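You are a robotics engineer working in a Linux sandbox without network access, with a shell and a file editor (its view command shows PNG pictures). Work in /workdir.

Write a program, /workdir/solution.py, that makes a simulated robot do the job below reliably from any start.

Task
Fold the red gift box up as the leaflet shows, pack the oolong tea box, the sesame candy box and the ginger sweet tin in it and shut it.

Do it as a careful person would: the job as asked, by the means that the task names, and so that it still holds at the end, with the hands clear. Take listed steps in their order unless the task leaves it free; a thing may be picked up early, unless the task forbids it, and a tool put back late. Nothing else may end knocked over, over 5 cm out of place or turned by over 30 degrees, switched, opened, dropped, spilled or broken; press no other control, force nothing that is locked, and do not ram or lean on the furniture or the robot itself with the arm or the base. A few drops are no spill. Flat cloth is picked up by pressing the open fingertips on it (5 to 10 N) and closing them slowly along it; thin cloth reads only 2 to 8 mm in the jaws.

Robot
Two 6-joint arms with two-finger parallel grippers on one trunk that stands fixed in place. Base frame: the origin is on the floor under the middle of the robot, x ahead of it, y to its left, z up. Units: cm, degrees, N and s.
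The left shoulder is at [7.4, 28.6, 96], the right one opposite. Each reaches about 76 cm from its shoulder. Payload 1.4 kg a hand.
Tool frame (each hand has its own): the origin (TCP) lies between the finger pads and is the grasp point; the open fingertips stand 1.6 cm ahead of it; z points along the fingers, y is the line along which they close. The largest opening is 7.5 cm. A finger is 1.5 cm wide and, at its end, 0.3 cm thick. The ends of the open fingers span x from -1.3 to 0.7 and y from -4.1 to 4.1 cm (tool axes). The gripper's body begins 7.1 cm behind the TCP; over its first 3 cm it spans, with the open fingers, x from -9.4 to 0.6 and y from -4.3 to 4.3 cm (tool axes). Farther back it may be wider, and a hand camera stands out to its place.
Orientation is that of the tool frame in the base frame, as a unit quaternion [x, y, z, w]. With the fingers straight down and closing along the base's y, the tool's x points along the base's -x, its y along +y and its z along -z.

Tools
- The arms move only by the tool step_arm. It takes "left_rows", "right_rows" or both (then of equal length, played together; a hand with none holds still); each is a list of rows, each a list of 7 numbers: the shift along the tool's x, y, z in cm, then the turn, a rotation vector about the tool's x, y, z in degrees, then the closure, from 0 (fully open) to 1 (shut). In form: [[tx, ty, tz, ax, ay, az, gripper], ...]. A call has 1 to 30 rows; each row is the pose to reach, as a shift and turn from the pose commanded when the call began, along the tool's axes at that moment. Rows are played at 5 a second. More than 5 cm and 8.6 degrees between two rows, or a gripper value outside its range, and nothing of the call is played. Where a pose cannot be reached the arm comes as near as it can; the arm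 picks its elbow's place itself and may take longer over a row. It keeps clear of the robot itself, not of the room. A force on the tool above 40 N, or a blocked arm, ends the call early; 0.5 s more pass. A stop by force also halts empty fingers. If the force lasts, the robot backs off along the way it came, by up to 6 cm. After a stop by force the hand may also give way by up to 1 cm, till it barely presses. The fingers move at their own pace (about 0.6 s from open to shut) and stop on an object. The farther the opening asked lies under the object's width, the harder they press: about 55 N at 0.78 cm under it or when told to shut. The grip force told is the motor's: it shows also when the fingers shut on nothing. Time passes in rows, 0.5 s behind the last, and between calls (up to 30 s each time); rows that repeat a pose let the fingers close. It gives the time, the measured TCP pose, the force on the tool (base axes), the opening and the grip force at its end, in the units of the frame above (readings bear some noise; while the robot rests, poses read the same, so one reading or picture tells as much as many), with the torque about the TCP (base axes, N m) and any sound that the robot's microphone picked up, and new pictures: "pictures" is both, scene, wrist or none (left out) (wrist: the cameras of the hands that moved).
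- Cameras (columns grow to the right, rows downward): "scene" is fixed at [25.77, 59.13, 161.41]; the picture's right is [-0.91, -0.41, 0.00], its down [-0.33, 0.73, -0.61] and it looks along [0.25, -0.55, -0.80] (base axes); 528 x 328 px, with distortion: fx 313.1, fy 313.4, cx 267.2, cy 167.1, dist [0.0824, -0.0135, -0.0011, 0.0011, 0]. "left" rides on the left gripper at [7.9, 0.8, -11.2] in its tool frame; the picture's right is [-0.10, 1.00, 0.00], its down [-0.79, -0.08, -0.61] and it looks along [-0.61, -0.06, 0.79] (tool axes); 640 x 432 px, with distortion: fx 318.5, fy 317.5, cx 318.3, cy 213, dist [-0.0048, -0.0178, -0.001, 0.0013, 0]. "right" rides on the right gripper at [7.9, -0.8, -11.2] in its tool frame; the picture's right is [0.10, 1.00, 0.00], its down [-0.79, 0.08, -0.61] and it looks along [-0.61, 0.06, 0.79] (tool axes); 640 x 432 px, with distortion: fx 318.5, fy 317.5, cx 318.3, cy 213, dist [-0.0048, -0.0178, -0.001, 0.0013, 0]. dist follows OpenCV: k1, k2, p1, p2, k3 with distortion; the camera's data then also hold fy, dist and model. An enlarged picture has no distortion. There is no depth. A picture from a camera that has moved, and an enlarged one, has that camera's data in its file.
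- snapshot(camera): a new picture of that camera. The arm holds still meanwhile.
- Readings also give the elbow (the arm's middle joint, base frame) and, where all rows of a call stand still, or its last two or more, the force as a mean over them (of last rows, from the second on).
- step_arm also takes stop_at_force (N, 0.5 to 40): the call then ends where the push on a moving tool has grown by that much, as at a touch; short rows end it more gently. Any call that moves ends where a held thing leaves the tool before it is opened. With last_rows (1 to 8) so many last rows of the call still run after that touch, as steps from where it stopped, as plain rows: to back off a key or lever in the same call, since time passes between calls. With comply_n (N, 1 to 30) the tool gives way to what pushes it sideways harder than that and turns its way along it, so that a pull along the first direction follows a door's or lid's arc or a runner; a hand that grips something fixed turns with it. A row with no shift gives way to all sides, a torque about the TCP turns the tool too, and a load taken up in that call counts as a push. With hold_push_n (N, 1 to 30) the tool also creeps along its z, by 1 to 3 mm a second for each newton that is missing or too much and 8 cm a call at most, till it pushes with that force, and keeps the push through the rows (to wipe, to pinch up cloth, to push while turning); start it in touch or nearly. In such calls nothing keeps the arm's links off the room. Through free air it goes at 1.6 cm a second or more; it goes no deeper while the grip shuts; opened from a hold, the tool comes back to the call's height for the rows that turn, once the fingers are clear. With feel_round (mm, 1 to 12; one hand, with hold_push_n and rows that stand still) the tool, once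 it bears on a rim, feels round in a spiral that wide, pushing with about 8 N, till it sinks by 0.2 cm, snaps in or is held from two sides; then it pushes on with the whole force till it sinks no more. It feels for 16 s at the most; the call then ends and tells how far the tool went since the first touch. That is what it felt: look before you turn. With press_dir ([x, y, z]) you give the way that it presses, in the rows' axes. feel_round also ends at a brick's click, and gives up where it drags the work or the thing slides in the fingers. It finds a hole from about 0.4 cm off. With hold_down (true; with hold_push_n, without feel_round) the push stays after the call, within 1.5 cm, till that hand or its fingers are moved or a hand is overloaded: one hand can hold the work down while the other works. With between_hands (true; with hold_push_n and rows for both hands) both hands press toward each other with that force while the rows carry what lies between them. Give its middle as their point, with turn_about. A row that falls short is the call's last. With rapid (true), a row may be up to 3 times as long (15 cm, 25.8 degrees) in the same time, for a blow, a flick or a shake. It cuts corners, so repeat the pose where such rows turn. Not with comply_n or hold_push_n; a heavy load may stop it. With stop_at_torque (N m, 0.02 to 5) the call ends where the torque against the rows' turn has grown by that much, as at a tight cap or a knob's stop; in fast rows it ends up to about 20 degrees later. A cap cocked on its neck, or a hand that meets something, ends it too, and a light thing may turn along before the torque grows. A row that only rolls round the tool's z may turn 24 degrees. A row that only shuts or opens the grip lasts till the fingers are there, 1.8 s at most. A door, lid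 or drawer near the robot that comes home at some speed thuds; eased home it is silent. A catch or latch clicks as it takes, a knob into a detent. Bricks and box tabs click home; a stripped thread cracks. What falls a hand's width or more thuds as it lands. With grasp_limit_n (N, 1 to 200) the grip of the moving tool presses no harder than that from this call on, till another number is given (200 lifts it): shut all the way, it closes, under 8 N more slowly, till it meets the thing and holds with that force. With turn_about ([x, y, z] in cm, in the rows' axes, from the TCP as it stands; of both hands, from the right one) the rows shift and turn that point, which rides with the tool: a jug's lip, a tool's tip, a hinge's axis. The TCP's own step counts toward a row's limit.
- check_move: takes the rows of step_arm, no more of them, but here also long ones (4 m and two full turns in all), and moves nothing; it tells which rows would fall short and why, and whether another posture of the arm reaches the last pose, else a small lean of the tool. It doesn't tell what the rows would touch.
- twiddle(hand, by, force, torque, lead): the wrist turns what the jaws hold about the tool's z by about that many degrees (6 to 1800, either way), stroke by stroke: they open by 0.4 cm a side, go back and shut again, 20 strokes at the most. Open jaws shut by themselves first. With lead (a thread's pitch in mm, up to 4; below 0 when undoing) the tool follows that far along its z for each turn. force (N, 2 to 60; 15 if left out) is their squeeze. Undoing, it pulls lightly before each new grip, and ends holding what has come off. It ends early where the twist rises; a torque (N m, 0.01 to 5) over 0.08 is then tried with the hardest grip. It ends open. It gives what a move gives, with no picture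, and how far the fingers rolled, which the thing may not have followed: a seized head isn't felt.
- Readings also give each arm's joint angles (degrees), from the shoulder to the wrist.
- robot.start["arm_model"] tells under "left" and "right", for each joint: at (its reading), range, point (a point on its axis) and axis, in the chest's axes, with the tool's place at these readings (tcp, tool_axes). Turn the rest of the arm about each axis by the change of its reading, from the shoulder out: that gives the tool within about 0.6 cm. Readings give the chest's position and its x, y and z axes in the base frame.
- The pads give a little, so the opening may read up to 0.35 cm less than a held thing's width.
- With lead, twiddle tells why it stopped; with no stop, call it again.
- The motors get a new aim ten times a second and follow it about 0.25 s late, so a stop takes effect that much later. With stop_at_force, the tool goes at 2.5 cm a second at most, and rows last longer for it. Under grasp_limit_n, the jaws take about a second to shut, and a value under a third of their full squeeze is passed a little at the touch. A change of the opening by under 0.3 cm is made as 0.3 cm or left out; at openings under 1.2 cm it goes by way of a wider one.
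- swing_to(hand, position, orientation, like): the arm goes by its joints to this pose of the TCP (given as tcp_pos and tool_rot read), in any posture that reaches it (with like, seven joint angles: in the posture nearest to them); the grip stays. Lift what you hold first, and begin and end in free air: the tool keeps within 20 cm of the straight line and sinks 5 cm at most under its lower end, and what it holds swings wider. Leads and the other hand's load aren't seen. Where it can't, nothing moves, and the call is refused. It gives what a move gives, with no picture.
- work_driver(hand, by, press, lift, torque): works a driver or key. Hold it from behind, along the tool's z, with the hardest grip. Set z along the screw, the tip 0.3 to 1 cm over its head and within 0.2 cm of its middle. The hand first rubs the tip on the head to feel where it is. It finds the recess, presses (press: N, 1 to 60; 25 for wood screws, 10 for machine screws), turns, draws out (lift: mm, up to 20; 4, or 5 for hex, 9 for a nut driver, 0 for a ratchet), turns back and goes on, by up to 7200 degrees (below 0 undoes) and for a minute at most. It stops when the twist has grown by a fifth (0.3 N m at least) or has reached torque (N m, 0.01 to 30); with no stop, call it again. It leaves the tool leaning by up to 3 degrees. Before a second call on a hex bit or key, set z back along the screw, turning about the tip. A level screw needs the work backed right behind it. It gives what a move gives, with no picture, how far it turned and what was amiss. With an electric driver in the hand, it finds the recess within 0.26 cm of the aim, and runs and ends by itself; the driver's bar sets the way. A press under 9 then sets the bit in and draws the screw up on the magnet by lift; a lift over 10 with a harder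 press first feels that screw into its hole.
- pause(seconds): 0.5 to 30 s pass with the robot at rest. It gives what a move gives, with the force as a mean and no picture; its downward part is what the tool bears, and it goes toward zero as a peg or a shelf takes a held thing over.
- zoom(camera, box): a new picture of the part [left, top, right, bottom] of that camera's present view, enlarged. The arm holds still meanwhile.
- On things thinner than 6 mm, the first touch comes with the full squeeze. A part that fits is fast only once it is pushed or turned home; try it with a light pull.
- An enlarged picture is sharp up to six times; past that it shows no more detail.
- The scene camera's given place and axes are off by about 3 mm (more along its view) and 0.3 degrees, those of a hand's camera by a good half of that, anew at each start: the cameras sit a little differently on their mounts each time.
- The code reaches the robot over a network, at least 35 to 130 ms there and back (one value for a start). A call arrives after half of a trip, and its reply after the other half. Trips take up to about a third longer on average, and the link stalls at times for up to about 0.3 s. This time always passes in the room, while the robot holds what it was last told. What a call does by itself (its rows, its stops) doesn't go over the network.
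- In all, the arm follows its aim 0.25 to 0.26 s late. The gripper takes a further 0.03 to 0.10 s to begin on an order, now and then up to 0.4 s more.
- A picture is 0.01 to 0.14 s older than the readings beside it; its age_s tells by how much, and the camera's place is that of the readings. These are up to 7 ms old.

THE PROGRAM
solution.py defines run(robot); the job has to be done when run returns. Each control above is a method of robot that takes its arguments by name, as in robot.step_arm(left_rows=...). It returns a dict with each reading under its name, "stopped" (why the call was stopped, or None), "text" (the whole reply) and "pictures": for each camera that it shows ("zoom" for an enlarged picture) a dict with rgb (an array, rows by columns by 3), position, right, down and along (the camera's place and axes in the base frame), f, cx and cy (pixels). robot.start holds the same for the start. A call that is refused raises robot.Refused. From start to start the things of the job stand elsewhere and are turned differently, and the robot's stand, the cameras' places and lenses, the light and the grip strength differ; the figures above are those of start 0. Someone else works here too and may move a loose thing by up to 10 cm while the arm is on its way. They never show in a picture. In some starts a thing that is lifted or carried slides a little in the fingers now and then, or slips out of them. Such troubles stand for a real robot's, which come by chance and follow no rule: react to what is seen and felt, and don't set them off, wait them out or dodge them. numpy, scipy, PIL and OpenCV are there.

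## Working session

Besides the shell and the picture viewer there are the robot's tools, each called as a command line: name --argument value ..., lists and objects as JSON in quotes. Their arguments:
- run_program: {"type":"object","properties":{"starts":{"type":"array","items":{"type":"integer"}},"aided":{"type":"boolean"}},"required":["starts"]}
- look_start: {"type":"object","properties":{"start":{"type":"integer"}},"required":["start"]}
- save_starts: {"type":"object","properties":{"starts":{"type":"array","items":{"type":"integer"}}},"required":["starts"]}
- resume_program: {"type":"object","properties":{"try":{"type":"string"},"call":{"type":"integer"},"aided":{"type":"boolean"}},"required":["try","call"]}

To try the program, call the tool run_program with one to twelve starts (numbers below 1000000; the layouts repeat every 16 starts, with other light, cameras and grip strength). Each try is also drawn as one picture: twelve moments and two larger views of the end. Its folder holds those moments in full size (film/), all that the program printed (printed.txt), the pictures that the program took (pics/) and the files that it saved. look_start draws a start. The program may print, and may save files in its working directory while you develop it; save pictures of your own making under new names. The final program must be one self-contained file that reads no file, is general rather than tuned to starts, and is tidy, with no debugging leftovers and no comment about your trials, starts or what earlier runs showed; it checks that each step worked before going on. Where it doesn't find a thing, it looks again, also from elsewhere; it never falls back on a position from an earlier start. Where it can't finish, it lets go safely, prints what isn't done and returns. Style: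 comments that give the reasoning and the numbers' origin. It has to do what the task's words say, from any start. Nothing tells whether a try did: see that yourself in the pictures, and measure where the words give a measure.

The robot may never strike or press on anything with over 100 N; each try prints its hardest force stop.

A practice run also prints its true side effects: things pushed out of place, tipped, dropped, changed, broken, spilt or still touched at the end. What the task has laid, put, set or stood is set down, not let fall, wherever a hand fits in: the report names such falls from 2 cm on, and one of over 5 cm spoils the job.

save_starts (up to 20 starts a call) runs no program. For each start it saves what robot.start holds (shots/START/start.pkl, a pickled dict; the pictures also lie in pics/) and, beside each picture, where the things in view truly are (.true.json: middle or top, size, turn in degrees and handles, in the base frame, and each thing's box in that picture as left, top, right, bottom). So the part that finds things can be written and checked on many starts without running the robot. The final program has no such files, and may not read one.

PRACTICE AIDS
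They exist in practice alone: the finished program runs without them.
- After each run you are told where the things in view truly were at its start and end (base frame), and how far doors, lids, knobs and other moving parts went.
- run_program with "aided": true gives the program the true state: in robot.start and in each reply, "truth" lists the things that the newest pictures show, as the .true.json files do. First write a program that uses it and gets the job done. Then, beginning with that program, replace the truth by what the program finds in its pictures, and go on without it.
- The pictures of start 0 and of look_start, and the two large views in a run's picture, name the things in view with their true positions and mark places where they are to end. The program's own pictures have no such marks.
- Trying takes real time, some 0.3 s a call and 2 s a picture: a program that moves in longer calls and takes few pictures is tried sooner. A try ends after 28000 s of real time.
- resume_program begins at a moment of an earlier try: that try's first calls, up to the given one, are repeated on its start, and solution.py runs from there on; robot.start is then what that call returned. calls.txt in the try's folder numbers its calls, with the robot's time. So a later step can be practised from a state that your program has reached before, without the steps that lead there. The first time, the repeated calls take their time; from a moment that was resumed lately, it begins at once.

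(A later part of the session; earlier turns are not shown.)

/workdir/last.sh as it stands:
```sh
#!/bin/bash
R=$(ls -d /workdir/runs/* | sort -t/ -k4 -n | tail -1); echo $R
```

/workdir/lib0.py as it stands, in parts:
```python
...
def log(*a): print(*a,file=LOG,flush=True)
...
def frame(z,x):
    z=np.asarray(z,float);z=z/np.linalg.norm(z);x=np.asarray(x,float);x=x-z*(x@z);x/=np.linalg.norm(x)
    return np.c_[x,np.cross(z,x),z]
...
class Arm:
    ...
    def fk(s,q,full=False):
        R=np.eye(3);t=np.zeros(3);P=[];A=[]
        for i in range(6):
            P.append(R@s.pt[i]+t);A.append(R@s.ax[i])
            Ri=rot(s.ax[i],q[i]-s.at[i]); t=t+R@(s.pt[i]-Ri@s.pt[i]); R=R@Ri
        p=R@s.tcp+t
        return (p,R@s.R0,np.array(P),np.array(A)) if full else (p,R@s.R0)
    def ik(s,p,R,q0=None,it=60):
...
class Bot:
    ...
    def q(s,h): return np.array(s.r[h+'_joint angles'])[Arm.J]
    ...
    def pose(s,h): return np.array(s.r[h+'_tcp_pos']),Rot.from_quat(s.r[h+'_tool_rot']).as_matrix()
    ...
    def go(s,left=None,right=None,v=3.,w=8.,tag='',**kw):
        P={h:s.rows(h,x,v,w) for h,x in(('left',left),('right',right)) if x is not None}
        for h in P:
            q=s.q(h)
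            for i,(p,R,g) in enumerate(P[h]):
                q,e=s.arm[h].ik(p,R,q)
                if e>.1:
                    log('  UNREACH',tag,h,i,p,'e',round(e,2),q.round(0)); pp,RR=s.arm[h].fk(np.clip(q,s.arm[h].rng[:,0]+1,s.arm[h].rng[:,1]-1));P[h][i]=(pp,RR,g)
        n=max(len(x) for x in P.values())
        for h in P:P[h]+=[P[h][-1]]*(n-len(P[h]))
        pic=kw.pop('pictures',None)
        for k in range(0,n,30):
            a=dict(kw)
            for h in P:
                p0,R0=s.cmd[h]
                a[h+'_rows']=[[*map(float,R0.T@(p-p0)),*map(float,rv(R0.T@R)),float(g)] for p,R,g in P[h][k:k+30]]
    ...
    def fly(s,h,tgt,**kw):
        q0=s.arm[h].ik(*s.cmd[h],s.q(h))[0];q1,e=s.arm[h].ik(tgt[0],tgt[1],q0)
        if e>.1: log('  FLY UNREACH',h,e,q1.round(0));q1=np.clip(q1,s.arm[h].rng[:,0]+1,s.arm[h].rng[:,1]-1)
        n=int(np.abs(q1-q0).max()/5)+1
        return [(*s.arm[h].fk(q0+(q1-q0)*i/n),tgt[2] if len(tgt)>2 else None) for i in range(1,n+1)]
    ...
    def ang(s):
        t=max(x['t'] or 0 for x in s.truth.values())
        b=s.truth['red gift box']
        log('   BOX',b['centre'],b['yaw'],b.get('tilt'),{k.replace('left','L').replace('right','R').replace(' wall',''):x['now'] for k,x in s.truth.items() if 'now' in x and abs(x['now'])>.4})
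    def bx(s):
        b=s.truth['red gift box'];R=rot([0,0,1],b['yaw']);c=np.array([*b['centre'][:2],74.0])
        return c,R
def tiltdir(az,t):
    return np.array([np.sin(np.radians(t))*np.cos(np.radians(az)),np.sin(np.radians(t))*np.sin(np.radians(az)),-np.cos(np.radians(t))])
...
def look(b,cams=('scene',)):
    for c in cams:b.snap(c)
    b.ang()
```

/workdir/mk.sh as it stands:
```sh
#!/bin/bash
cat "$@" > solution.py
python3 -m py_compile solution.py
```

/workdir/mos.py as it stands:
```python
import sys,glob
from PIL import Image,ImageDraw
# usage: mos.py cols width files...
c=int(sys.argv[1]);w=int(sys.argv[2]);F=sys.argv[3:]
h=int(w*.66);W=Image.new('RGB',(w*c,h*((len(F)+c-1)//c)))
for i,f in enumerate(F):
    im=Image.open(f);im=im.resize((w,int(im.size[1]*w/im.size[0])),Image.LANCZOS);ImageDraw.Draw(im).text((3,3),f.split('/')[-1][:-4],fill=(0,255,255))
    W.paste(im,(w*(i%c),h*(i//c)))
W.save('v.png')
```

View /workdir/v.png

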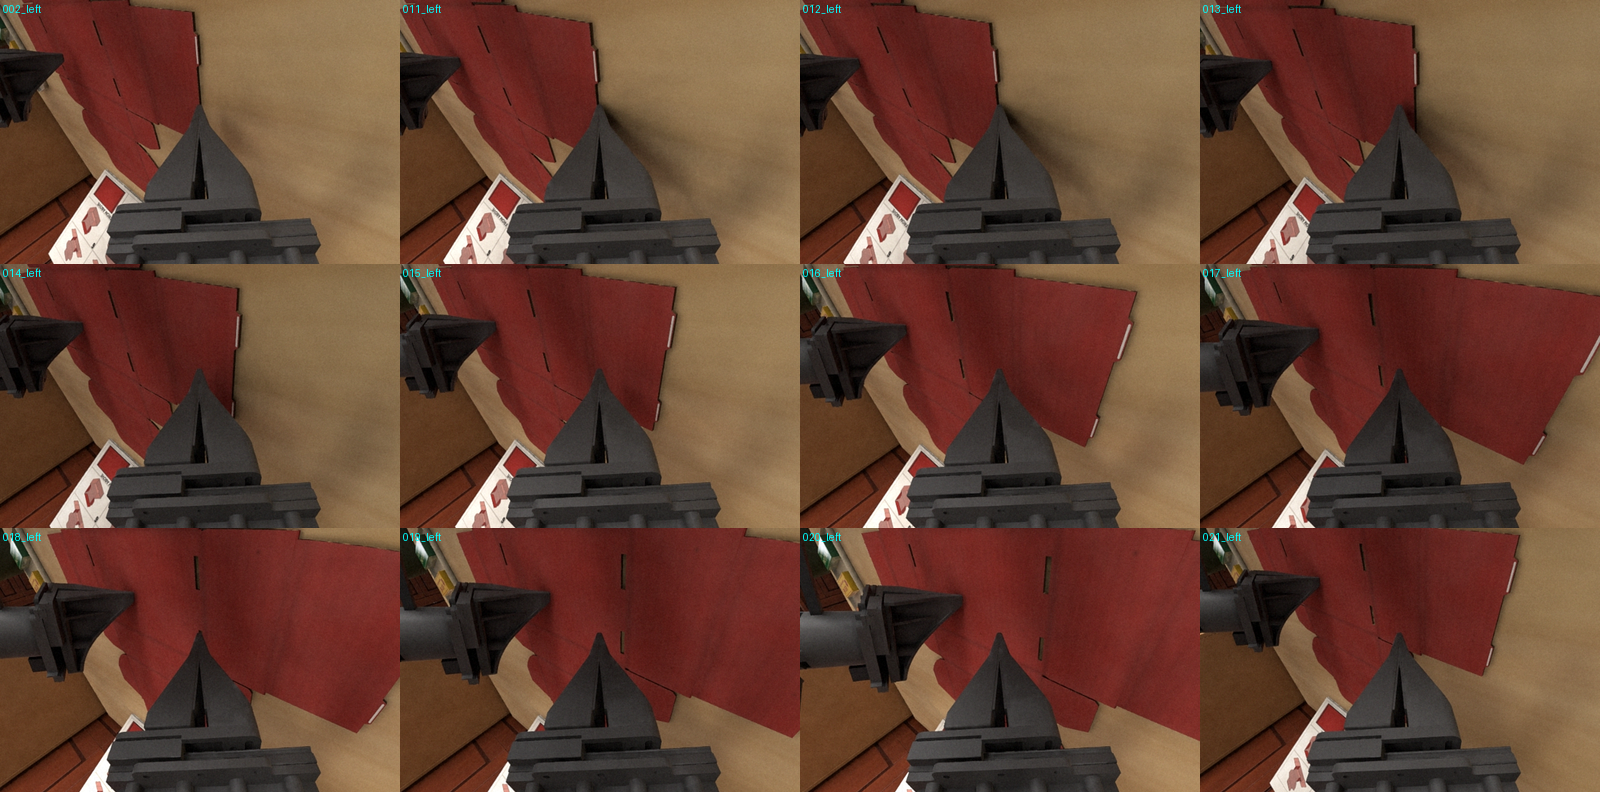

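```bash
cd /workdir; cat >> lib0.py <<'E'
KP=np.array([80,80,80,10,10,10.])
def push(b,h,wp,F):
    """command that makes the tool at pose wp press with world force F (N) at the tip"""
    a=b.arm[h];q,e=a.ik(wp[0],wp[1],b.q(h));p,R,P,A=a.fk(q,True)
    tip=p+1.6*R[:,2]
    dq=np.degrees((np.cross(A,tip-P)@np.array(F,float))/100/KP)
    p2,R2=a.fk(q+dq)
    return (wp[0]+p2-p,R2@R.T@wp[1],wp[2])
def mkT(b):
    c,Rb=b.bx()
    def T(tip,R,g=None,off=(0,0,1.6),F=None,h=None):
        Rw=Rb@R; wp=(c+Rb@np.array(tip,float)-Rw@np.array(off,float),Rw,g)
        return wp if F is None else push(b,h,wp,Rb@np.array(F,float))
    return T
E
cat > e3.py <<'E'
def run(robot):
    b=Bot(robot);T=mkT(b)
    RH=frame(tiltdir(150,30),[0,-1,0])
    b.go(right=b.fly('right',T([0,0,6],RH,1)))
    b.go(right=[T([0,0,.6],RH,1)])
    b.go(right=[T([0,0,.6],RH,1,F=[0,0,-8],h='right')],v=.3,pictures='wrist');b.ang()
    for tilt in (10,25,40,55):
        T=mkT(b)
        RL=frame(tiltdir(0,tilt),[0,-1,0]); s=-np.sign(RL[0,1]); off=(0,s*3.9,1.6)
        L=lambda x,z,F=None:T([x,0,z],RL,0,off,F,'left')
        b.go(left=b.fly('left',L(-26.5,3)))
        b.go(left=[L(-26,.1),L(-26,.1,[0,0,-2.5])],v=.5,tag='down')
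        b.go(left=[L(-24.6,.1,[1.5,0,-2]),L(-24.6,.1,[4,0,-1])],v=.3,tag='in',pictures='wrist');b.ang()
        for z in(.5,1.2,2):
            b.go(left=[L(-24.6,z,[3,0,1])],v=.3,tag='up',pictures='wrist');b.ang()
        b.go(left=[L(-27,2.5)],v=1,pictures='wrist');b.ang()
E
./mk.sh lib0.py e3.py
```

```text
(no output)
```

run_program --starts '[14]' --aided true

```text
start 14: the program ran to its end; ended at 55 s after 33 calls; force stops 0; side effects: none; picture: runs/007_start14/film.png
truly, at the start (base frame, cm): red gift box middle [35.1, 17.5, 74.1], turned -98.0 degrees; oolong tea box middle [26.9, -28.1, 75.5], turned -78.0 degrees; red gift box inside top [35.5, 17.5, 74.3], turned -98.0 degrees; sesame candy box middle [34.4, -26.6, 75.3], turned -78.0 degrees; ginger sweet tin middle [42.0, -25.0, 75.3], turned -78.0 degrees; red gift box right front ear middle [23.8, 6.1, 74.1], turned to -0.0 degrees (shut 90.0, open 0.0); red gift box right outer wall middle [33.2, 3.9, 74.1], turned to 0.0 degrees (shut 90.0, open 0.0); gift tray middle [34.4, -26.6, 74.7], turned -78.0 degrees; red gift box right wall top middle [32.7, 0.2, 74.1], turned to 0.0 degrees (shut 90.0, open 0.0); red gift box right inner wall middle [32.2, -3.4, 74.1], turned to 0.0 degrees (shut 90.0, open 0.0); red gift box front wall middle [25.4, 18.9, 74.1], turned to 0.0 degrees (shut 90.0, open 0.0); red gift box right back ear middle [42.9, 3.5, 74.1], turned to 0.0 degrees (shut 90.0, open 0.0); red gift box back wall middle [44.8, 16.2, 74.1], turned to -0.0 degrees (shut 90.0, open 0.0); red gift box right lid wing middle [52.9, 3.2, 74.1], turned to 0.0 degrees (shut 90.0, open 0.0); red gift box left front ear middle [27.3, 31.6, 74.1], turned to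 -0.0 degrees (shut 90.0, open 0.0); red gift box left outer wall middle [37.0, 31.2, 74.1], turned to 0.0 degrees (shut 90.0, open 0.0)
truly, at the end (base frame, cm): red gift box middle [34.9, 13.1, 74.2], turned -92.0 degrees; oolong tea box middle [26.9, -28.1, 75.5], turned -78.0 degrees; red gift box inside top [35.3, 13.1, 74.3], turned -92.0 degrees; sesame candy box middle [34.4, -26.6, 75.3], turned -78.0 degrees; ginger sweet tin middle [42.0, -25.0, 75.3], turned -78.0 degrees; red gift box left inner wall middle [35.5, 34.3, 74.2], turned to -0.0 degrees (shut 90.0, open 0.0); red gift box left wall top middle [35.4, 30.6, 74.2], turned to -0.0 degrees (shut 90.0, open 0.0); red gift box left outer wall middle [35.2, 26.9, 74.2], turned to 0.0 degrees (shut 90.0, open 0.0); red gift box right wall top middle [34.4, -4.3, 74.2], turned to 0.0 degrees (shut 90.0, open 0.0); red gift box right inner wall middle [34.3, -8.0, 74.2], turned to 0.0 degrees (shut 90.0, open 0.0); red gift box right outer wall middle [34.5, -0.6, 74.2], turned to 0.0 degrees (shut 90.0, open 0.0); red gift box right back ear middle [44.2, 0.0, 74.2], turned to 0.0 degrees (shut 90.0, open 0.0); red gift box left back ear middle [44.9, 25.7, 74.2], turned to 0.0 degrees (shut 90.0, open 0.0); red gift box left front ear middle [25.6, 26.3, 74.2], turned to 0.0 degrees (shut 90.0, open 0.0); red gift box right front ear middle [24.8, 0.5, 74.2], turned to 0.0 degrees (shut 90.0, open 0.0); red gift box right lid wing middle [54.0, 0.8, 74.2], turned to 0.0 degrees (shut 90.0, open 0.0)
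truly, parts that move: red gift box right front ear turns from 90 (shut) to 0 (open) degrees: -0 at the start, -0 to -0 on the way, 0 at the end; red gift box right outer wall turns from 90 (shut) to 0 (open) degrees: 0 at the start, 0 to 0 on the way, 0 at the end; red gift box right wall top turns from 90 (shut) to 0 (open) degrees: 0 at the start, 0 to 0 on the way, 0 at the end; red gift box right inner wall turns from 90 (shut) to 0 (open) degrees: 0 at the start, 0 to 0 on the way, 0 at the end; red gift box front wall turns from 90 (shut) to 0 (open) degrees: 0 at the start, 0 to 0 on the way, 0 at the end; red gift box right back ear turns from 90 (shut) to 0 (open) degrees: 0 at the start, 0 to 0 on the way, 0 at the end; red gift box back wall turns from 90 (shut) to 0 (open) degrees: -0 at the start, -0 to -0 on the way, -0 at the end; red gift box right lid wing turns from 90 (shut) to 0 (open) degrees: 0 at the start, 0 to 0 on the way, 0 at the end
```

```bash
cd /workdir; R=$(./last.sh); cat $R/log.txt; python3 mos.py 5 320 $(ls $R/pics/*left.png | tail -n +2|head -20)
```

```text
 t 2.6 r at [39.06 -4.81 89.19] err [  4.45 -21.68   7.8 ] [-18.3   5.9   5.3] F [-3.  -2.6  0.7] w 0.0
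    ['right hand out of reach, approached as far as the arm can: row 10 (row 10: the arm would meet the other arm; short by 1.3 cm and 1.0 degrees)']
 t 3.4 r at [39.06 -4.81 89.2 ] err [  4.45 -21.68  13.21] [-18.3   5.9   5.3] F [-0.5 -0.5 -0.1] w 0.0
    ['right hand out of reach, approached as far as the arm can: row 1 (row 1: the arm would meet the other arm; short by 2.8 cm and 2.0 degrees)']
 t 6.1 r at [39.06 -4.67 89.1 ] err [  6.67 -17.62  17.63] [-8.9  1.9  5.3] F [-0.3 -1.1 -0.9] w 0.0
    ['right hand out of reach, approached as far as the arm can: row 1 (row 1: the arm would meet the other arm; short by 0.3 cm and 0.0 degrees)']
   BOX [35.1, 17.5, 74.1] -98.0 0 {}
 t 9.7 l at [38.28 40.02 79.45] err [-0.01 -0.19  0.2 ] [0.6 0.1 0. ] F [-1.5 -1.3  0.7] w 7.51
down t 11.7 l at [38.2  39.93 76.3 ] err [0.   0.17 0.41] [ 0.2 -0.3  0.1] F [ 0.8 -0.1  1.6] w 7.51
in t 14.9 l at [37.85 37.27 76.47] err [0.76 0.92 0.16] [ 2.1 -1.8 -0.2] F [-0.3  1.8  1.4] w 7.51
   BOX [35.1, 16.5, 74.2] -97.0 0 {}
up t 16.1 l at [37.17 36.99 76.71] err [-0.18  0.18 -0.31] [ 0.5  0.5 -0.1] F [ 0.6  0.5 -0.7] w 7.51
   BOX [35.0, 16.1, 74.2] -96.0 0 {}
up t 17.2 l at [37.18 37.   77.3 ] err [-0.18  0.19 -0.42] [ 0.4  0.7 -0.1] F [-0.9 -0.1 -1.4] w 7.51
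   BOX [35.0, 16.1, 74.2] -96.0 0 {}
up t 18.4 l at [37.2  36.98 78.18] err [-0.16  0.16 -0.35] [ 0.4  0.7 -0.1] F [ 0.6  0.1 -0.9] w 7.51
   BOX [35.0, 16.1, 74.2] -96.0 0 {}
 t 20.0 l at [38.2  40.5  78.77] err [-0.16 -0.21  0.02] [-0.4 -0.1 -0.2] F [-1.  -0.2  0.7] w 7.51
   BOX [35.0, 16.1, 74.2] -96.0 0 {}
 t 21.2 l at [37.4  39.69 80.11] err [-0.07  0.08  0.01] [ 0.4 -0.2 -0.1] F [-1.6 -0.6  0.7] w 7.51
down t 23.4 l at [37.49 39.51 77.12] err [-0.04  0.13  0.5 ] [-0.2  0.1  0.2] F [-0.2 -0.1  2.2] w 7.47
in t 26.7 l at [36.68 36.25 77.39] err [ 0.14  0.34 -0.06] [ 0.9 -0.6 -0.2] F [ 0.3 -1.1  0.1] w 7.51
   BOX [34.9, 14.6, 74.2] -94.0 0 {}
up t 27.9 l at [36.45 36.24 77.91] err [-0.2   0.06 -0.28] [ 0.   0.2 -0.1] F [ 2.   0.7 -0.3] w 7.51
   BOX [34.9, 14.5, 74.2] -94.0 0 {}
up t 29.1 l at [36.46 36.09 78.58] err [-0.2  -0.09 -0.31] [ 0.   0.2 -0.1] F [-0.7 -0.4 -1.5] w 7.51
   BOX [34.9, 14.5, 74.2] -94.0 0 {}
up t 30.2 l at [36.48 36.23 79.34] err [-0.19  0.05 -0.36] [-0.1  0.4  0. ] F [-0.6 -1.  -1.5] w 7.51
   BOX [34.9, 14.5, 74.2] -94.0 0 {}
 t 31.8 l at [37.65 39.88 79.79] err [ 0.13 -0.23  0.19] [-0.2 -0.3 -0. ] F [-1.5 -1.7  0.4] w 7.51
   BOX [34.9, 14.5, 74.2] -94.0 0 {}
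 t 33.2 l at [36.76 39.04 80.74] err [0.15 0.06 0.  ] [ 0.3 -0.1 -0.2] F [ 2.7  1.4 -0.8] w 7.51
down t 35.4 l at [36.53 38.76 77.74] err [-0.23 -0.15  0.71] [-0.9  0.7  0.5] F [-0.7  1.   2.8] w 7.47
in t 38.6 l at [36.01 35.86 78.25] err [-0.02  0.26  0.04] [ 0.6 -0.2 -0.1] F [0.3 0.9 0. ] w 7.51
   BOX [34.8, 13.6, 74.2] -92.0 0 {}
up t 39.7 l at [35.84 35.72 78.7 ] err [-0.2   0.03 -0.38] [ 0.1  0.4 -0.1] F [ 2.4  1.7 -1.3] w 7.51
   BOX [34.8, 13.6, 74.2] -92.0 0 {}
up t 40.9 l at [35.88 35.66 79.49] err [-0.17 -0.03 -0.29] [ 0.1  0.5 -0.2] F [ 0.9  2.  -2.2] w 7.51
   BOX [34.8, 13.6, 74.2] -92.0 0 {}
up t 42.1 l at [35.95 35.76 80.41] err [-0.11  0.06 -0.18] [ 0.2  0.3 -0.3] F [ 1.9  0.5 -1.5] w 7.51
   BOX [34.8, 13.6, 74.2] -92.0 0 {}
 t 43.5 l at [36.72 39.29 80.44] err [ 0.07 -0.19  0.21] [-0.1 -0.1  0.3] F [ 3.9  2.4 -0.7] w 7.51
   BOX [34.8, 13.6, 74.2] -92.0 0 {}
 t 44.9 l at [35.71 39.27 81.23] err [0.02 0.11 0.12] [ 0.7 -0.1 -0.2] F [-3.3 -2.5  1.4] w 7.51
down t 47.3 l at [35.7  38.95 78.16] err [-0.13 -0.16  1.01] [-0.9  1.1  0.9] F [-0.6  0.9  3.2] w 7.47
in t 50.2 l at [35.54 36.46 78.48] err [ 0.06  0.3  -0.02] [ 0.6 -0.5 -0.1] F [-1.6 -1.8  1.1] w 7.51
   BOX [34.9, 13.2, 74.2] -92.0 0 {}
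up t 51.6 l at [35.29 36.03 79.34] err [-0.15 -0.12 -0.23] [-0.2  0.1 -0.1] F [-4.1 -2.  -0.3] w 7.51
   BOX [34.9, 13.1, 74.2] -92.0 0 {}
up t 52.8 l at [35.31 36.08 79.94] err [-0.14 -0.07 -0.33] [-0.2  0.4 -0.1] F [-0.1  0.4 -1.1] w 7.51
   BOX [34.9, 13.1, 74.2] -92.0 0 {}
up t 54.0 l at [35.41 36.17 80.75] err [-0.05  0.02 -0.32] [-0.1  0.2  0. ] F [ 0.3  1.7 -0.8] w 7.51
   BOX [34.9, 13.1, 74.2] -92.0 0 {}
 t 55.4 l at [35.85 39.52 80.85] err [ 0.14 -0.14  0.24] [ 0.1 -0.1  0.1] F [-0.2 -1.5  0.8] w 7.51
   BOX [34.9, 13.1, 74.2] -92.0 0 {}
```

View /workdir/v.png

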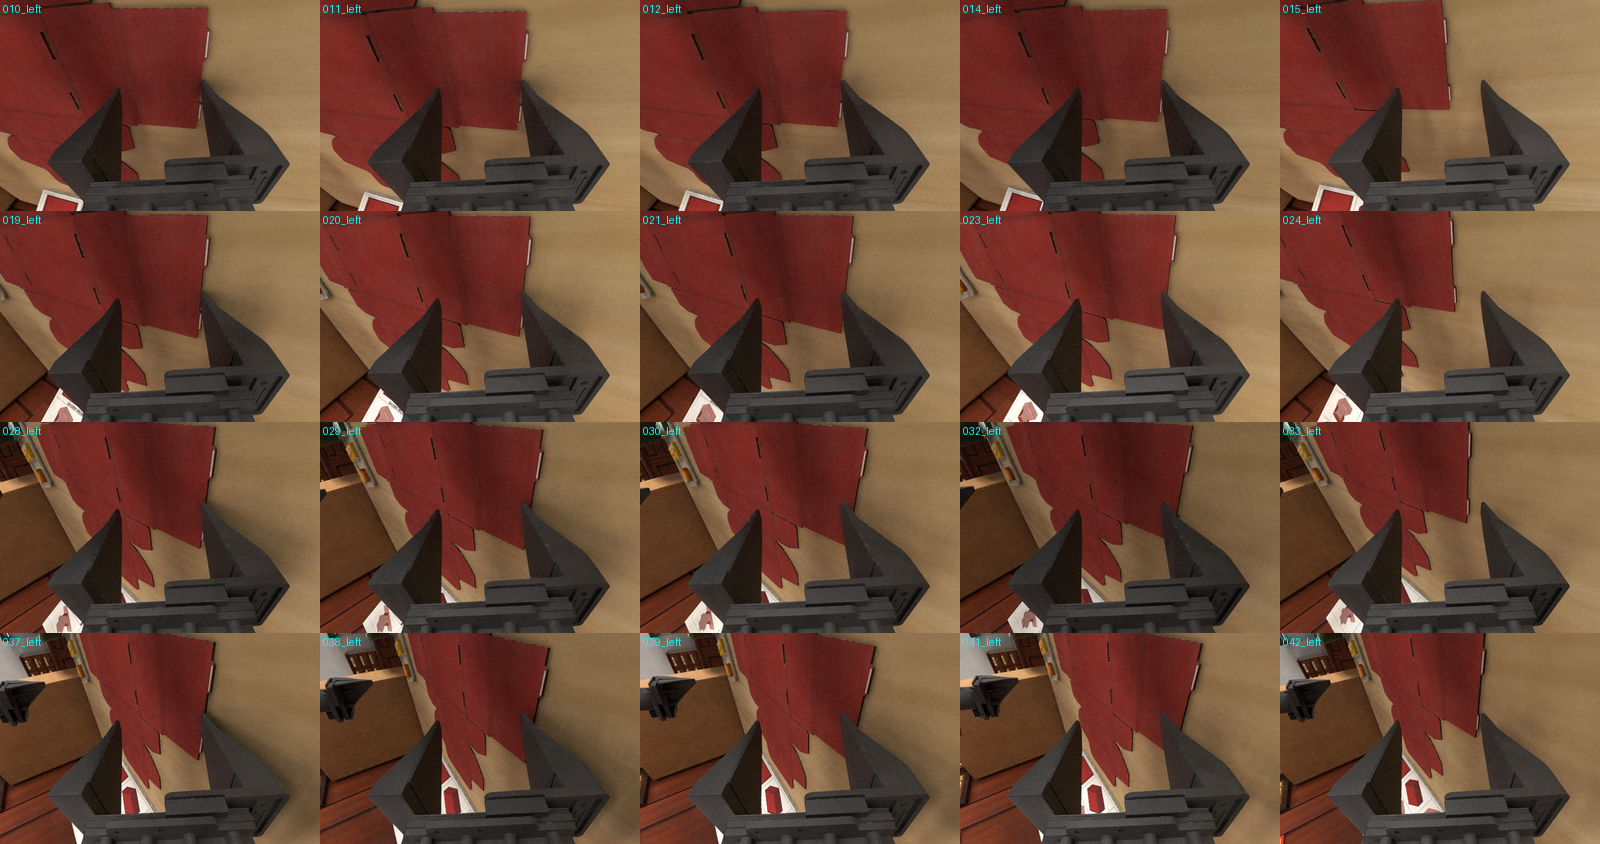

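```bash
cd /workdir; python3 - <<'E'
s=open('e3.py').read()
s=s.replace("    b.go(right=b.fly('right',T([0,0,6],RH,1)))","    b.go(left=b.fly('left',T([-24,0,8],frame(tiltdir(0,10),[0,-1,0]),0)))\n    b.go(right=b.fly('right',T([0,0,6],RH,1)))")
s=s.replace("for z in(.5,1.2,2):","for z in(.6,1.8):")
open('e3.py','w').write(s)
E
./mk.sh lib0.py e3.py
```

```text
(no output)
```

run_program --starts '[14]' --aided true

```text
start 14: the program ran to its end; ended at 72 s after 28 calls; force stops 0; side effects: gift box is still touched; picture: runs/008_start14/film.png
truly, at the start (base frame, cm): red gift box middle [35.1, 17.5, 74.1], turned -98.0 degrees; oolong tea box middle [26.9, -28.1, 75.5], turned -78.0 degrees; red gift box inside top [35.5, 17.5, 74.3], turned -98.0 degrees; sesame candy box middle [34.4, -26.6, 75.3], turned -78.0 degrees; ginger sweet tin middle [42.0, -25.0, 75.3], turned -78.0 degrees; red gift box right front ear middle [23.8, 6.1, 74.1], turned to -0.0 degrees (shut 90.0, open 0.0); red gift box right outer wall middle [33.2, 3.9, 74.1], turned to 0.0 degrees (shut 90.0, open 0.0); gift tray middle [34.4, -26.6, 74.7], turned -78.0 degrees; red gift box right wall top middle [32.7, 0.2, 74.1], turned to 0.0 degrees (shut 90.0, open 0.0); red gift box right inner wall middle [32.2, -3.4, 74.1], turned to 0.0 degrees (shut 90.0, open 0.0); red gift box front wall middle [25.4, 18.9, 74.1], turned to 0.0 degrees (shut 90.0, open 0.0); red gift box right back ear middle [42.9, 3.5, 74.1], turned to 0.0 degrees (shut 90.0, open 0.0); red gift box back wall middle [44.8, 16.2, 74.1], turned to -0.0 degrees (shut 90.0, open 0.0); red gift box right lid wing middle [52.9, 3.2, 74.1], turned to 0.0 degrees (shut 90.0, open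 0.0); red gift box left front ear middle [27.3, 31.6, 74.1], turned to -0.0 degrees (shut 90.0, open 0.0); red gift box left outer wall middle [37.0, 31.2, 74.1], turned to 0.0 degrees (shut 90.0, open 0.0)
truly, at the end (base frame, cm): red gift box middle [35.1, 17.5, 74.1], turned -98.0 degrees; oolong tea box middle [26.9, -28.1, 75.5], turned -78.0 degrees; red gift box inside top [35.5, 17.5, 74.3], turned -98.0 degrees; sesame candy box middle [34.4, -26.6, 75.3], turned -78.0 degrees; ginger sweet tin middle [42.0, -25.0, 75.3], turned -78.0 degrees; red gift box back wall middle [44.8, 16.2, 74.1], turned to -0.0 degrees (shut 90.0, open 0.0); red gift box front wall middle [25.4, 18.9, 74.2], turned to 0.0 degrees (shut 90.0, open 0.0); red gift box right outer wall middle [33.2, 3.9, 74.1], turned to 0.0 degrees (shut 90.0, open 0.0); red gift box left inner wall middle [38.0, 38.5, 74.3], turned to 1.1 degrees (shut 90.0, open 0.0); red gift box right back ear middle [42.9, 3.5, 74.1], turned to 0.0 degrees (shut 90.0, open 0.0); red gift box right front ear middle [23.8, 6.1, 74.2], turned to -0.0 degrees (shut 90.0, open 0.0); red gift box left outer wall middle [37.0, 31.2, 74.1], turned to -0.0 degrees (shut 90.0, open 0.0); red gift box left wall top middle [37.5, 34.9, 74.2], turned to 0.9 degrees (shut 90.0, open 0.0); red gift box right wall top middle [32.7, 0.2, 74.1], turned to -0.0 degrees (shut 90.0, open 0.0); red gift box left back ear middle [46.4, 29.0, 74.2], turned to 0.0 degrees (shut 90.0, open 0.0); red gift box left front ear middle [27.3, 31.6, 74.2], turned to 0.0 degrees (shut 90.0, open 0.0)
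truly, parts that move: red gift box right front ear turns from 90 (shut) to 0 (open) degrees: -0 at the start, -0 to -0 on the way, -0 at the end; red gift box right outer wall turns from 90 (shut) to 0 (open) degrees: 0 at the start, 0 to 0 on the way, 0 at the end; red gift box right wall top turns from 90 (shut) to 0 (open) degrees: 0 at the start, 0 to 0 on the way, -0 at the end; red gift box right inner wall turns from 90 (shut) to 0 (open) degrees: 0 at the start, 0 to 0 on the way, 0 at the end; red gift box front wall turns from 90 (shut) to 0 (open) degrees: 0 at the start, 0 to 0 on the way, 0 at the end; red gift box right back ear turns from 90 (shut) to 0 (open) degrees: 0 at the start, 0 to 0 on the way, 0 at the end; red gift box back wall turns from 90 (shut) to 0 (open) degrees: -0 at the start, -0 to -0 on the way, -0 at the end; red gift box right lid wing turns from 90 (shut) to 0 (open) degrees: 0 at the start, 0 to 0 on the way, 0 at the end
```

```bash
cd /workdir; R=$(./last.sh); grep -v '^ t' $R/log.txt; python3 mos.py 4 320 $(ls $R/pics/*left.png | tail -n +2|head -16)
```

```text
   BOX [35.1, 17.5, 74.1] -98.0 0 {}
down t 17.7 l at [38.24 40.04 76.3 ] err [0.04 0.28 0.41] [ 0.4 -0.1  0.4] F [1.  1.3 0.9] w 7.51
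in t 20.9 l at [38.04 38.12 76.36] err [0.95 1.77 0.05] [ 3.9 -2.2 -0.2] F [1.6 4.2 1.9] w 7.51
   BOX [35.1, 17.5, 74.1] -98.0 0 {}
up t 22.3 l at [38.04 38.17 76.75] err [ 0.69  1.36 -0.37] [ 2.9 -1.6 -0.3] F [ 2.3  3.1 -1.5] w 7.51
   BOX [35.1, 17.5, 74.1] -98.0 0 {'L outer': 1.4}
up t 23.9 l at [38.02 38.1  77.8 ] err [ 0.66  1.28 -0.53] [ 2.9 -1.7 -0.4] F [-0.4  3.  -0.6] w 7.51
   BOX [35.1, 17.5, 74.1] -98.0 0 {'L outer': 3.9, 'L inner': 1.8, 'L top': 2.1}
   BOX [35.1, 17.5, 74.1] -98.0 0 {'L inner': 1.0, 'L top': 0.9}
down t 28.8 l at [38.34 40.66 77.13] err [-0.11 -0.01  0.55] [-0.4  0.   0.4] F [-1.7 -0.8  3.4] w 7.47
in t 32.2 l at [38.27 38.73 77.21] err [ 0.95  1.57 -0.23] [ 3.  -2.8 -0.4] F [-0.3  2.   1.3] w 7.51
   BOX [35.1, 17.5, 74.1] -98.0 0 {'L inner': 0.9, 'L top': 0.8}
up t 33.6 l at [38.32 38.76 77.59] err [ 0.87  1.31 -0.71] [ 2.6 -2.5 -0.5] F [-1.1  2.4 -0.5] w 7.51
   BOX [35.1, 17.5, 74.1] -98.0 0 {'L outer': 1.4, 'L inner': 0.9, 'L top': 0.8}
up t 35.1 l at [38.09 38.64 78.81] err [ 0.63  1.19 -0.7 ] [ 2.3 -1.8 -0.5] F [-0.5  0.7 -0.2] w 7.51
   BOX [35.1, 17.5, 74.1] -98.0 0 {'L outer': 5.3, 'L inner': 2.5, 'L top': 2.8}
   BOX [35.1, 17.5, 74.1] -98.0 0 {'L inner': 0.8, 'L top': 0.7}
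down t 40.5 l at [38.65 41.59 77.79] err [-0.01 -0.13  0.85] [-0.7  0.4  0.5] F [1.6 1.6 2.3] w 7.47
in t 43.9 l at [38.45 39.58 77.88] err [ 0.68  1.24 -0.31] [ 2.8 -2.6 -0.5] F [2.7 5.3 0.1] w 7.51
   BOX [35.1, 17.5, 74.1] -98.0 0 {'L inner': 0.7, 'L top': 0.6}
up t 45.3 l at [38.46 39.62 78.16] err [ 0.7   1.16 -1.07] [ 2.8 -2.7 -0.8] F [ 1.7  1.7 -0.8] w 7.51
   BOX [35.1, 17.5, 74.1] -98.0 0 {'L outer': 1.1, 'L inner': 0.7, 'L top': 0.6}
up t 46.9 l at [37.67 38.78 80.01] err [-0.1   0.31 -0.42] [ 0.8 -0.3 -0.3] F [ 1.   1.  -0.3] w 7.51
   BOX [35.1, 17.5, 74.1] -98.0 0 {'L inner': 1.1, 'L top': 0.9}
   BOX [35.1, 17.5, 74.1] -98.0 0 {'L inner': 1.1, 'L top': 0.9}
  FLY UNREACH left 10.983582355102941 [-33.  77.  38.  88.  52. -57.]
  UNREACH down left 1 [44.24 46.45 77.11] e 0.48 [-33.  77.  38.  88.  52. -57.]
  UNREACH down left 2 [43.86 46.17 77.19] e 0.96 [-33.  77.  38.  88.  52. -57.]
  UNREACH down left 3 [43.48 45.9  77.26] e 1.43 [-33.  77.  39.  88.  52. -57.]
  UNREACH down left 4 [43.11 45.62 77.33] e 1.89 [-33.  77.  39.  88.  52. -57.]
  UNREACH down left 5 [42.73 45.35 77.41] e 2.35 [-33.  77.  39.  88.  52. -57.]
  UNREACH down left 6 [42.35 45.07 77.48] e 2.8 [-33.  77.  40.  88.  52. -57.]
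  UNREACH down left 7 [41.98 44.8  77.55] e 3.23 [-33.  77.  40.  88.  52. -57.]
  UNREACH down left 8 [41.6  44.53 77.63] e 3.66 [-33.  77.  41.  88.  52. -57.]
  UNREACH down left 9 [41.22 44.25 77.7 ] e 4.08 [-33.  77.  41.  88.  52. -57.]
  UNREACH down left 10 [40.85 43.98 77.77] e 4.48 [-33.  77.  42.  88.  52. -57.]
  UNREACH down left 11 [40.47 43.7  77.85] e 4.88 [-33.  77.  42.  88.  52. -57.]
  UNREACH down left 12 [40.1  43.43 77.92] e 5.26 [-33.  77.  43.  88.  52. -57.]
  UNREACH down left 13 [39.72 43.15 77.99] e 5.64 [-33.  78.  43.  88.  52. -57.]
  UNREACH down left 14 [39.34 42.88 78.07] e 6.0 [-33.  78.  44.  88.  52. -57.]
  UNREACH down left 15 [38.97 42.6  78.14] e 6.34 [-33.  78.  44.  88.  52. -57.]
  UNREACH down left 16 [38.59 42.33 78.21] e 6.68 [-33.  78.  45.  88.  52. -57.]
  UNREACH down left 17 [38.62 42.47 77.86] e 6.25 [-33.  78.  45.  88.  52. -57.]
  UNREACH down left 18 [38.65 42.6  77.51] e 5.82 [-33.  78.  45.  88.  53. -57.]
  UNREACH down left 19 [38.68 42.74 77.16] e 5.4 [-33.  78.  45.  88.  53. -57.]
down t 55.2 l at [44.06 46.25 77.75] err [2.41 1.59 3.31] [ 2.2 -7.   1.7] F [ 0.2  2.5 11.5] w 7.47
  UNREACH in left 3 [41.03 43.9  75.04] e 0.24 [-33.  77.  47.  88.  53. -56.]
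  UNREACH in left 4 [40.87 43.71 75.19] e 0.43 [-33.  77.  47.  88.  52. -56.]
  UNREACH in left 5 [40.71 43.53 75.34] e 0.61 [-33.  77.  48.  88.  52. -56.]
  UNREACH in left 6 [40.56 43.34 75.49] e 0.79 [-32.  77.  48.  88.  52. -56.]
  UNREACH in left 7 [40.4  43.15 75.64] e 0.98 [-32.  77.  49.  88.  52. -56.]
  UNREACH in left 8 [40.25 42.96 75.79] e 1.16 [-32.  76.  49.  88.  52. -56.]
  UNREACH in left 9 [40.09 42.77 75.94] e 1.34 [-32.  76.  49.  88.  52. -56.]
  UNREACH in left 10 [39.93 42.58 76.09] e 1.52 [-32.  76.  50.  88.  52. -56.]
  UNREACH in left 11 [39.78 42.39 76.24] e 1.7 [-32.  76.  50.  88.  52. -56.]
  UNREACH in left 12 [39.62 42.2  76.39] e 1.87 [-32.  76.  51.  88.  52. -56.]
  UNREACH in left 13 [39.47 42.01 76.54] e 2.05 [-32.  76.  51.  88.  52. -56.]
  UNREACH in left 14 [39.31 41.82 76.69] e 2.22 [-32.  75.  51.  88.  52. -56.]
  UNREACH in left 15 [39.15 41.63 76.84] e 2.39 [-32.  75.  52.  88.  51. -56.]
  UNREACH in left 16 [39.   41.44 76.99] e 2.57 [-32.  75.  52.  88.  51. -56.]
  UNREACH in left 17 [38.84 41.25 77.14] e 2.74 [-32.  75.  53.  88.  51. -56.]
  UNREACH in left 18 [38.69 41.07 77.29] e 2.9 [-31.  75.  53.  88.  51. -56.]
  UNREACH in left 19 [38.53 40.88 77.44] e 3.07 [-31.  74.  54.  88.  51. -55.]
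  UNREACH in left 20 [38.37 40.69 77.59] e 3.24 [-31.  74.  54.  88.  51. -55.]
  UNREACH in left 21 [38.32 40.46 77.77] e 3.52 [-31.  74.  54.  88.  51. -55.]
  UNREACH in left 22 [38.27 40.23 77.94] e 3.8 [-31.  74.  54.  88.  50. -55.]
  UNREACH in left 23 [38.21 40.01 78.12] e 4.07 [-31.  74.  54.  88.  50. -55.]
  UNREACH in left 24 [38.16 39.78 78.3 ] e 4.35 [-31.  74.  54.  88.  49. -55.]
  UNREACH in left 25 [38.11 39.55 78.47] e 4.62 [-31.  74.  54.  88.  49. -55.]
in t 61.3 l at [43.15 44.54 77.86] err [2.63 3.56 2.01] [ 6.2 -9.4  1.4] F [ 2.9  9.  10.7] w 7.47
   BOX [35.1, 17.5, 74.1] -98.0 0 {'L inner': 1.1, 'L top': 0.9}
  UNREACH up left 1 [40.21 40.81 76.33] e 0.24 [-31.  74.  54.  88.  49. -55.]
  UNREACH up left 2 [40.06 40.72 76.57] e 0.61 [-31.  74.  54.  88.  49. -55.]
  UNREACH up left 3 [39.91 40.64 76.81] e 0.99 [-31.  74.  54.  88.  49. -55.]
  UNREACH up left 4 [39.76 40.55 77.05] e 1.37 [-31.  74.  54.  88.  49. -55.]
  UNREACH up left 5 [39.61 40.46 77.29] e 1.75 [-31.  74.  54.  88.  49. -55.]
  UNREACH up left 6 [39.46 40.38 77.53] e 2.14 [-31.  74.  54.  88.  49. -55.]
  UNREACH up left 7 [39.3  40.29 77.77] e 2.52 [-31.  74.  54.  88.  49. -55.]
  UNREACH up left 8 [39.15 40.21 78.01] e 2.91 [-31.  74.  54.  88.  49. -55.]
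  UNREACH up left 9 [39.   40.12 78.25] e 3.29 [-31.  74.  54.  88.  49. -55.]
  UNREACH up left 10 [38.85 40.03 78.49] e 3.68 [-31.  73.  54.  88.  49. -55.]
  UNREACH up left 11 [38.7  39.95 78.73] e 4.07 [-31.  73.  54.  88.  49. -55.]
  UNREACH up left 12 [38.55 39.86 78.97] e 4.47 [-31.  73.  54.  88.  49. -55.]
  UNREACH up left 13 [38.39 39.78 79.2 ] e 4.86 [-31.  73.  54.  88.  49. -55.]
  UNREACH up left 14 [38.24 39.69 79.44] e 5.26 [-31.  73.  54.  88.  49. -55.]
  UNREACH up left 15 [38.09 39.61 79.68] e 5.66 [-31.  73.  54.  88.  49. -55.]
up t 65.3 l at [42.03 42.83 78.02] err [0.98 1.46 1.39] [ 2.6 -3.7  0.5] F [0.8 3.9 5.3] w 7.47
   BOX [35.1, 17.5, 74.1] -98.0 0 {'L inner': 1.1, 'L top': 0.9}
  UNREACH up left 1 [40.74 41.18 77.08] e 0.2 [-31.  73.  54.  88.  49. -55.]
  UNREACH up left 2 [40.58 41.09 77.3 ] e 0.56 [-31.  73.  54.  88.  49. -55.]
  UNREACH up left 3 [40.43 41.   77.52] e 0.92 [-31.  73.  54.  88.  49. -55.]
  UNREACH up left 4 [40.27 40.9  77.75] e 1.29 [-31.  73.  54.  88.  49. -55.]
  UNREACH up left 5 [40.11 40.81 77.97] e 1.65 [-31.  73.  54.  88.  49. -55.]
  UNREACH up left 6 [39.96 40.71 78.2 ] e 2.01 [-31.  73.  54.  88.  49. -55.]
  UNREACH up left 7 [39.8  40.62 78.42] e 2.38 [-31.  73.  54.  88.  49. -55.]
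  UNREACH up left 8 [39.65 40.52 78.64] e 2.75 [-31.  72.  54.  88.  49. -55.]
  UNREACH up left 9 [39.49 40.43 78.87] e 3.11 [-31.  72.  54.  88.  49. -55.]
  UNREACH up left 10 [39.33 40.33 79.09] e 3.48 [-31.  72.  54.  88.  49. -55.]
  UNREACH up left 11 [39.18 40.24 79.31] e 3.86 [-31.  72.  54.  88.  49. -55.]
  UNREACH up left 12 [39.02 40.14 79.54] e 4.23 [-31.  72.  54.  88.  49. -55.]
  UNREACH up left 13 [38.86 40.05 79.76] e 4.6 [-31.  72.  54.  88.  49. -55.]
  UNREACH up left 14 [38.71 39.96 79.98] e 4.98 [-31.  72.  54.  88.  49. -55.]
  UNREACH up left 15 [38.55 39.86 80.21] e 5.36 [-31.  72.  54.  88.  49. -55.]
  UNREACH up left 16 [38.4  39.77 80.43] e 5.74 [-31.  72.  54.  88.  49. -55.]
  UNREACH up left 17 [38.24 39.67 80.65] e 6.12 [-31.  72.  54.  88.  49. -55.]
  UNREACH up left 18 [38.08 39.58 80.88] e 6.51 [-31.  72.  54.  88.  49. -55.]
up t 69.9 l at [41.93 42.24 78.13] err [0.4  0.61 0.61] [ 1.3 -1.4  0.1] F [1.  0.8 1.9] w 7.51
   BOX [35.1, 17.5, 74.1] -98.0 0 {'L inner': 1.1, 'L top': 0.9}
  UNREACH  left 0 [40.97 41.97 78.14] e 1.44 [-32.  73.  51.  88.  49. -56.]
  UNREACH  left 1 [40.41 42.31 78.76] e 3.55 [-32.  74.  48.  88.  50. -56.]
  UNREACH  left 2 [39.85 42.65 79.37] e 5.91 [-33.  75.  45.  88.  51. -57.]
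  UNREACH  left 3 [39.29 42.98 79.99] e 8.75 [-33.  77.  40.  88.  52. -57.]
  UNREACH  left 4 [38.73 43.32 80.61] e 13.16 [-34.  80.  30.  88.  52. -57.]
   BOX [35.1, 17.5, 74.1] -98.0 0 {'L inner': 1.1, 'L top': 0.9}
```

View /workdir/v.png

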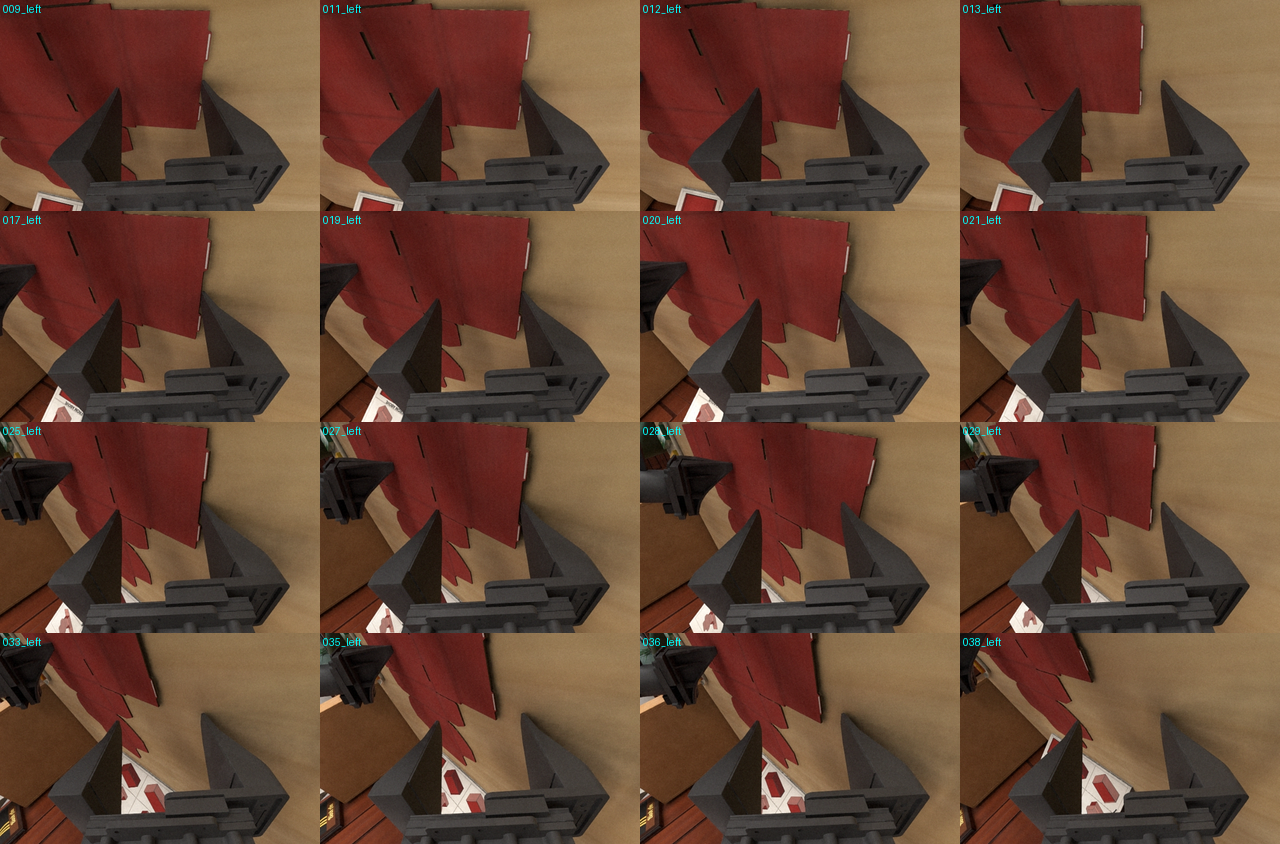

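```bash
cd /workdir; python3 - <<'E'
s=open('lib0.py').read()
s=s.replace("""            q=s.q(h)
            for i,(p,R,g) in enumerate(P[h]):""","""            q=s.q(h);told=0
            for i,(p,R,g) in enumerate(P[h]):""")
s=s.replace("log('  UNREACH',tag,h,i,p,'e',round(e,2),q.round(0)); pp","told or log('  UNREACH',tag,h,i,p,'e',round(e,2),q.round(0));told=1; pp")
s=s.replace("        for h in P:\n            p,R=s.pose(h)\n","        for h in P if tag else ():\n            p,R=s.pose(h)\n")
s=s.replace("if 'now' in x and abs(x['now'])>.4}","if 'now' in x and abs(x['now'])>.4 and x['t']>=t-.6}")
open('lib0.py','w').write(s)
E
cat > e4.py <<'E'
def run(robot):
    b=Bot(robot);T=mkT(b)
    RH=frame(tiltdir(150,25),[0,-1,0])
    RL=frame(tiltdir(90,15),[-1,0,0]); s=-np.sign(RL[1,1]); off=(0,s*3.9,1.6)
    L=lambda y,z,F=None:T([-4,y,z],RL,0,off,F,'left')
    b.go(left=b.fly('left',L(-15,6)))
    b.go(right=b.fly('right',T([19,0,6],RH,1)))
    b.go(right=[T([19,0,.6],RH,1)])
    b.go(right=[T([19,0,.6],RH,1,F=[0,0,-8],h='right')],v=.5)
    b.go(left=[L(-14.7,1)])
    b.go(left=[L(-14.7,.1,[0,0,-2.5])],v=.5,tag='down')
    b.go(left=[L(-13.3,.1,[0,1.5,-2]),L(-13.3,.1,[0,4,-1])],v=.4,tag='in')
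    b.go(left=[L(-13.3,.6,[0,3,1]),L(-13.0,2,[0,3,1])],v=.3,tag='up',pictures='both');b.ang()
    for y in(-10,-6.5,-5,-3.5,-2):
        b.go(left=[L(y,2.5)],v=.7,tag='push',pictures='both');b.ang()
        b.go(left=[L(-14,2.5)],v=1.5,pictures='both');b.ang()
    robot.pause(seconds=10);look(b,('left',))
    robot.pause(seconds=30);look(b,('left',))
E
./mk.sh lib0.py e4.py
```

```text
(no output)
```

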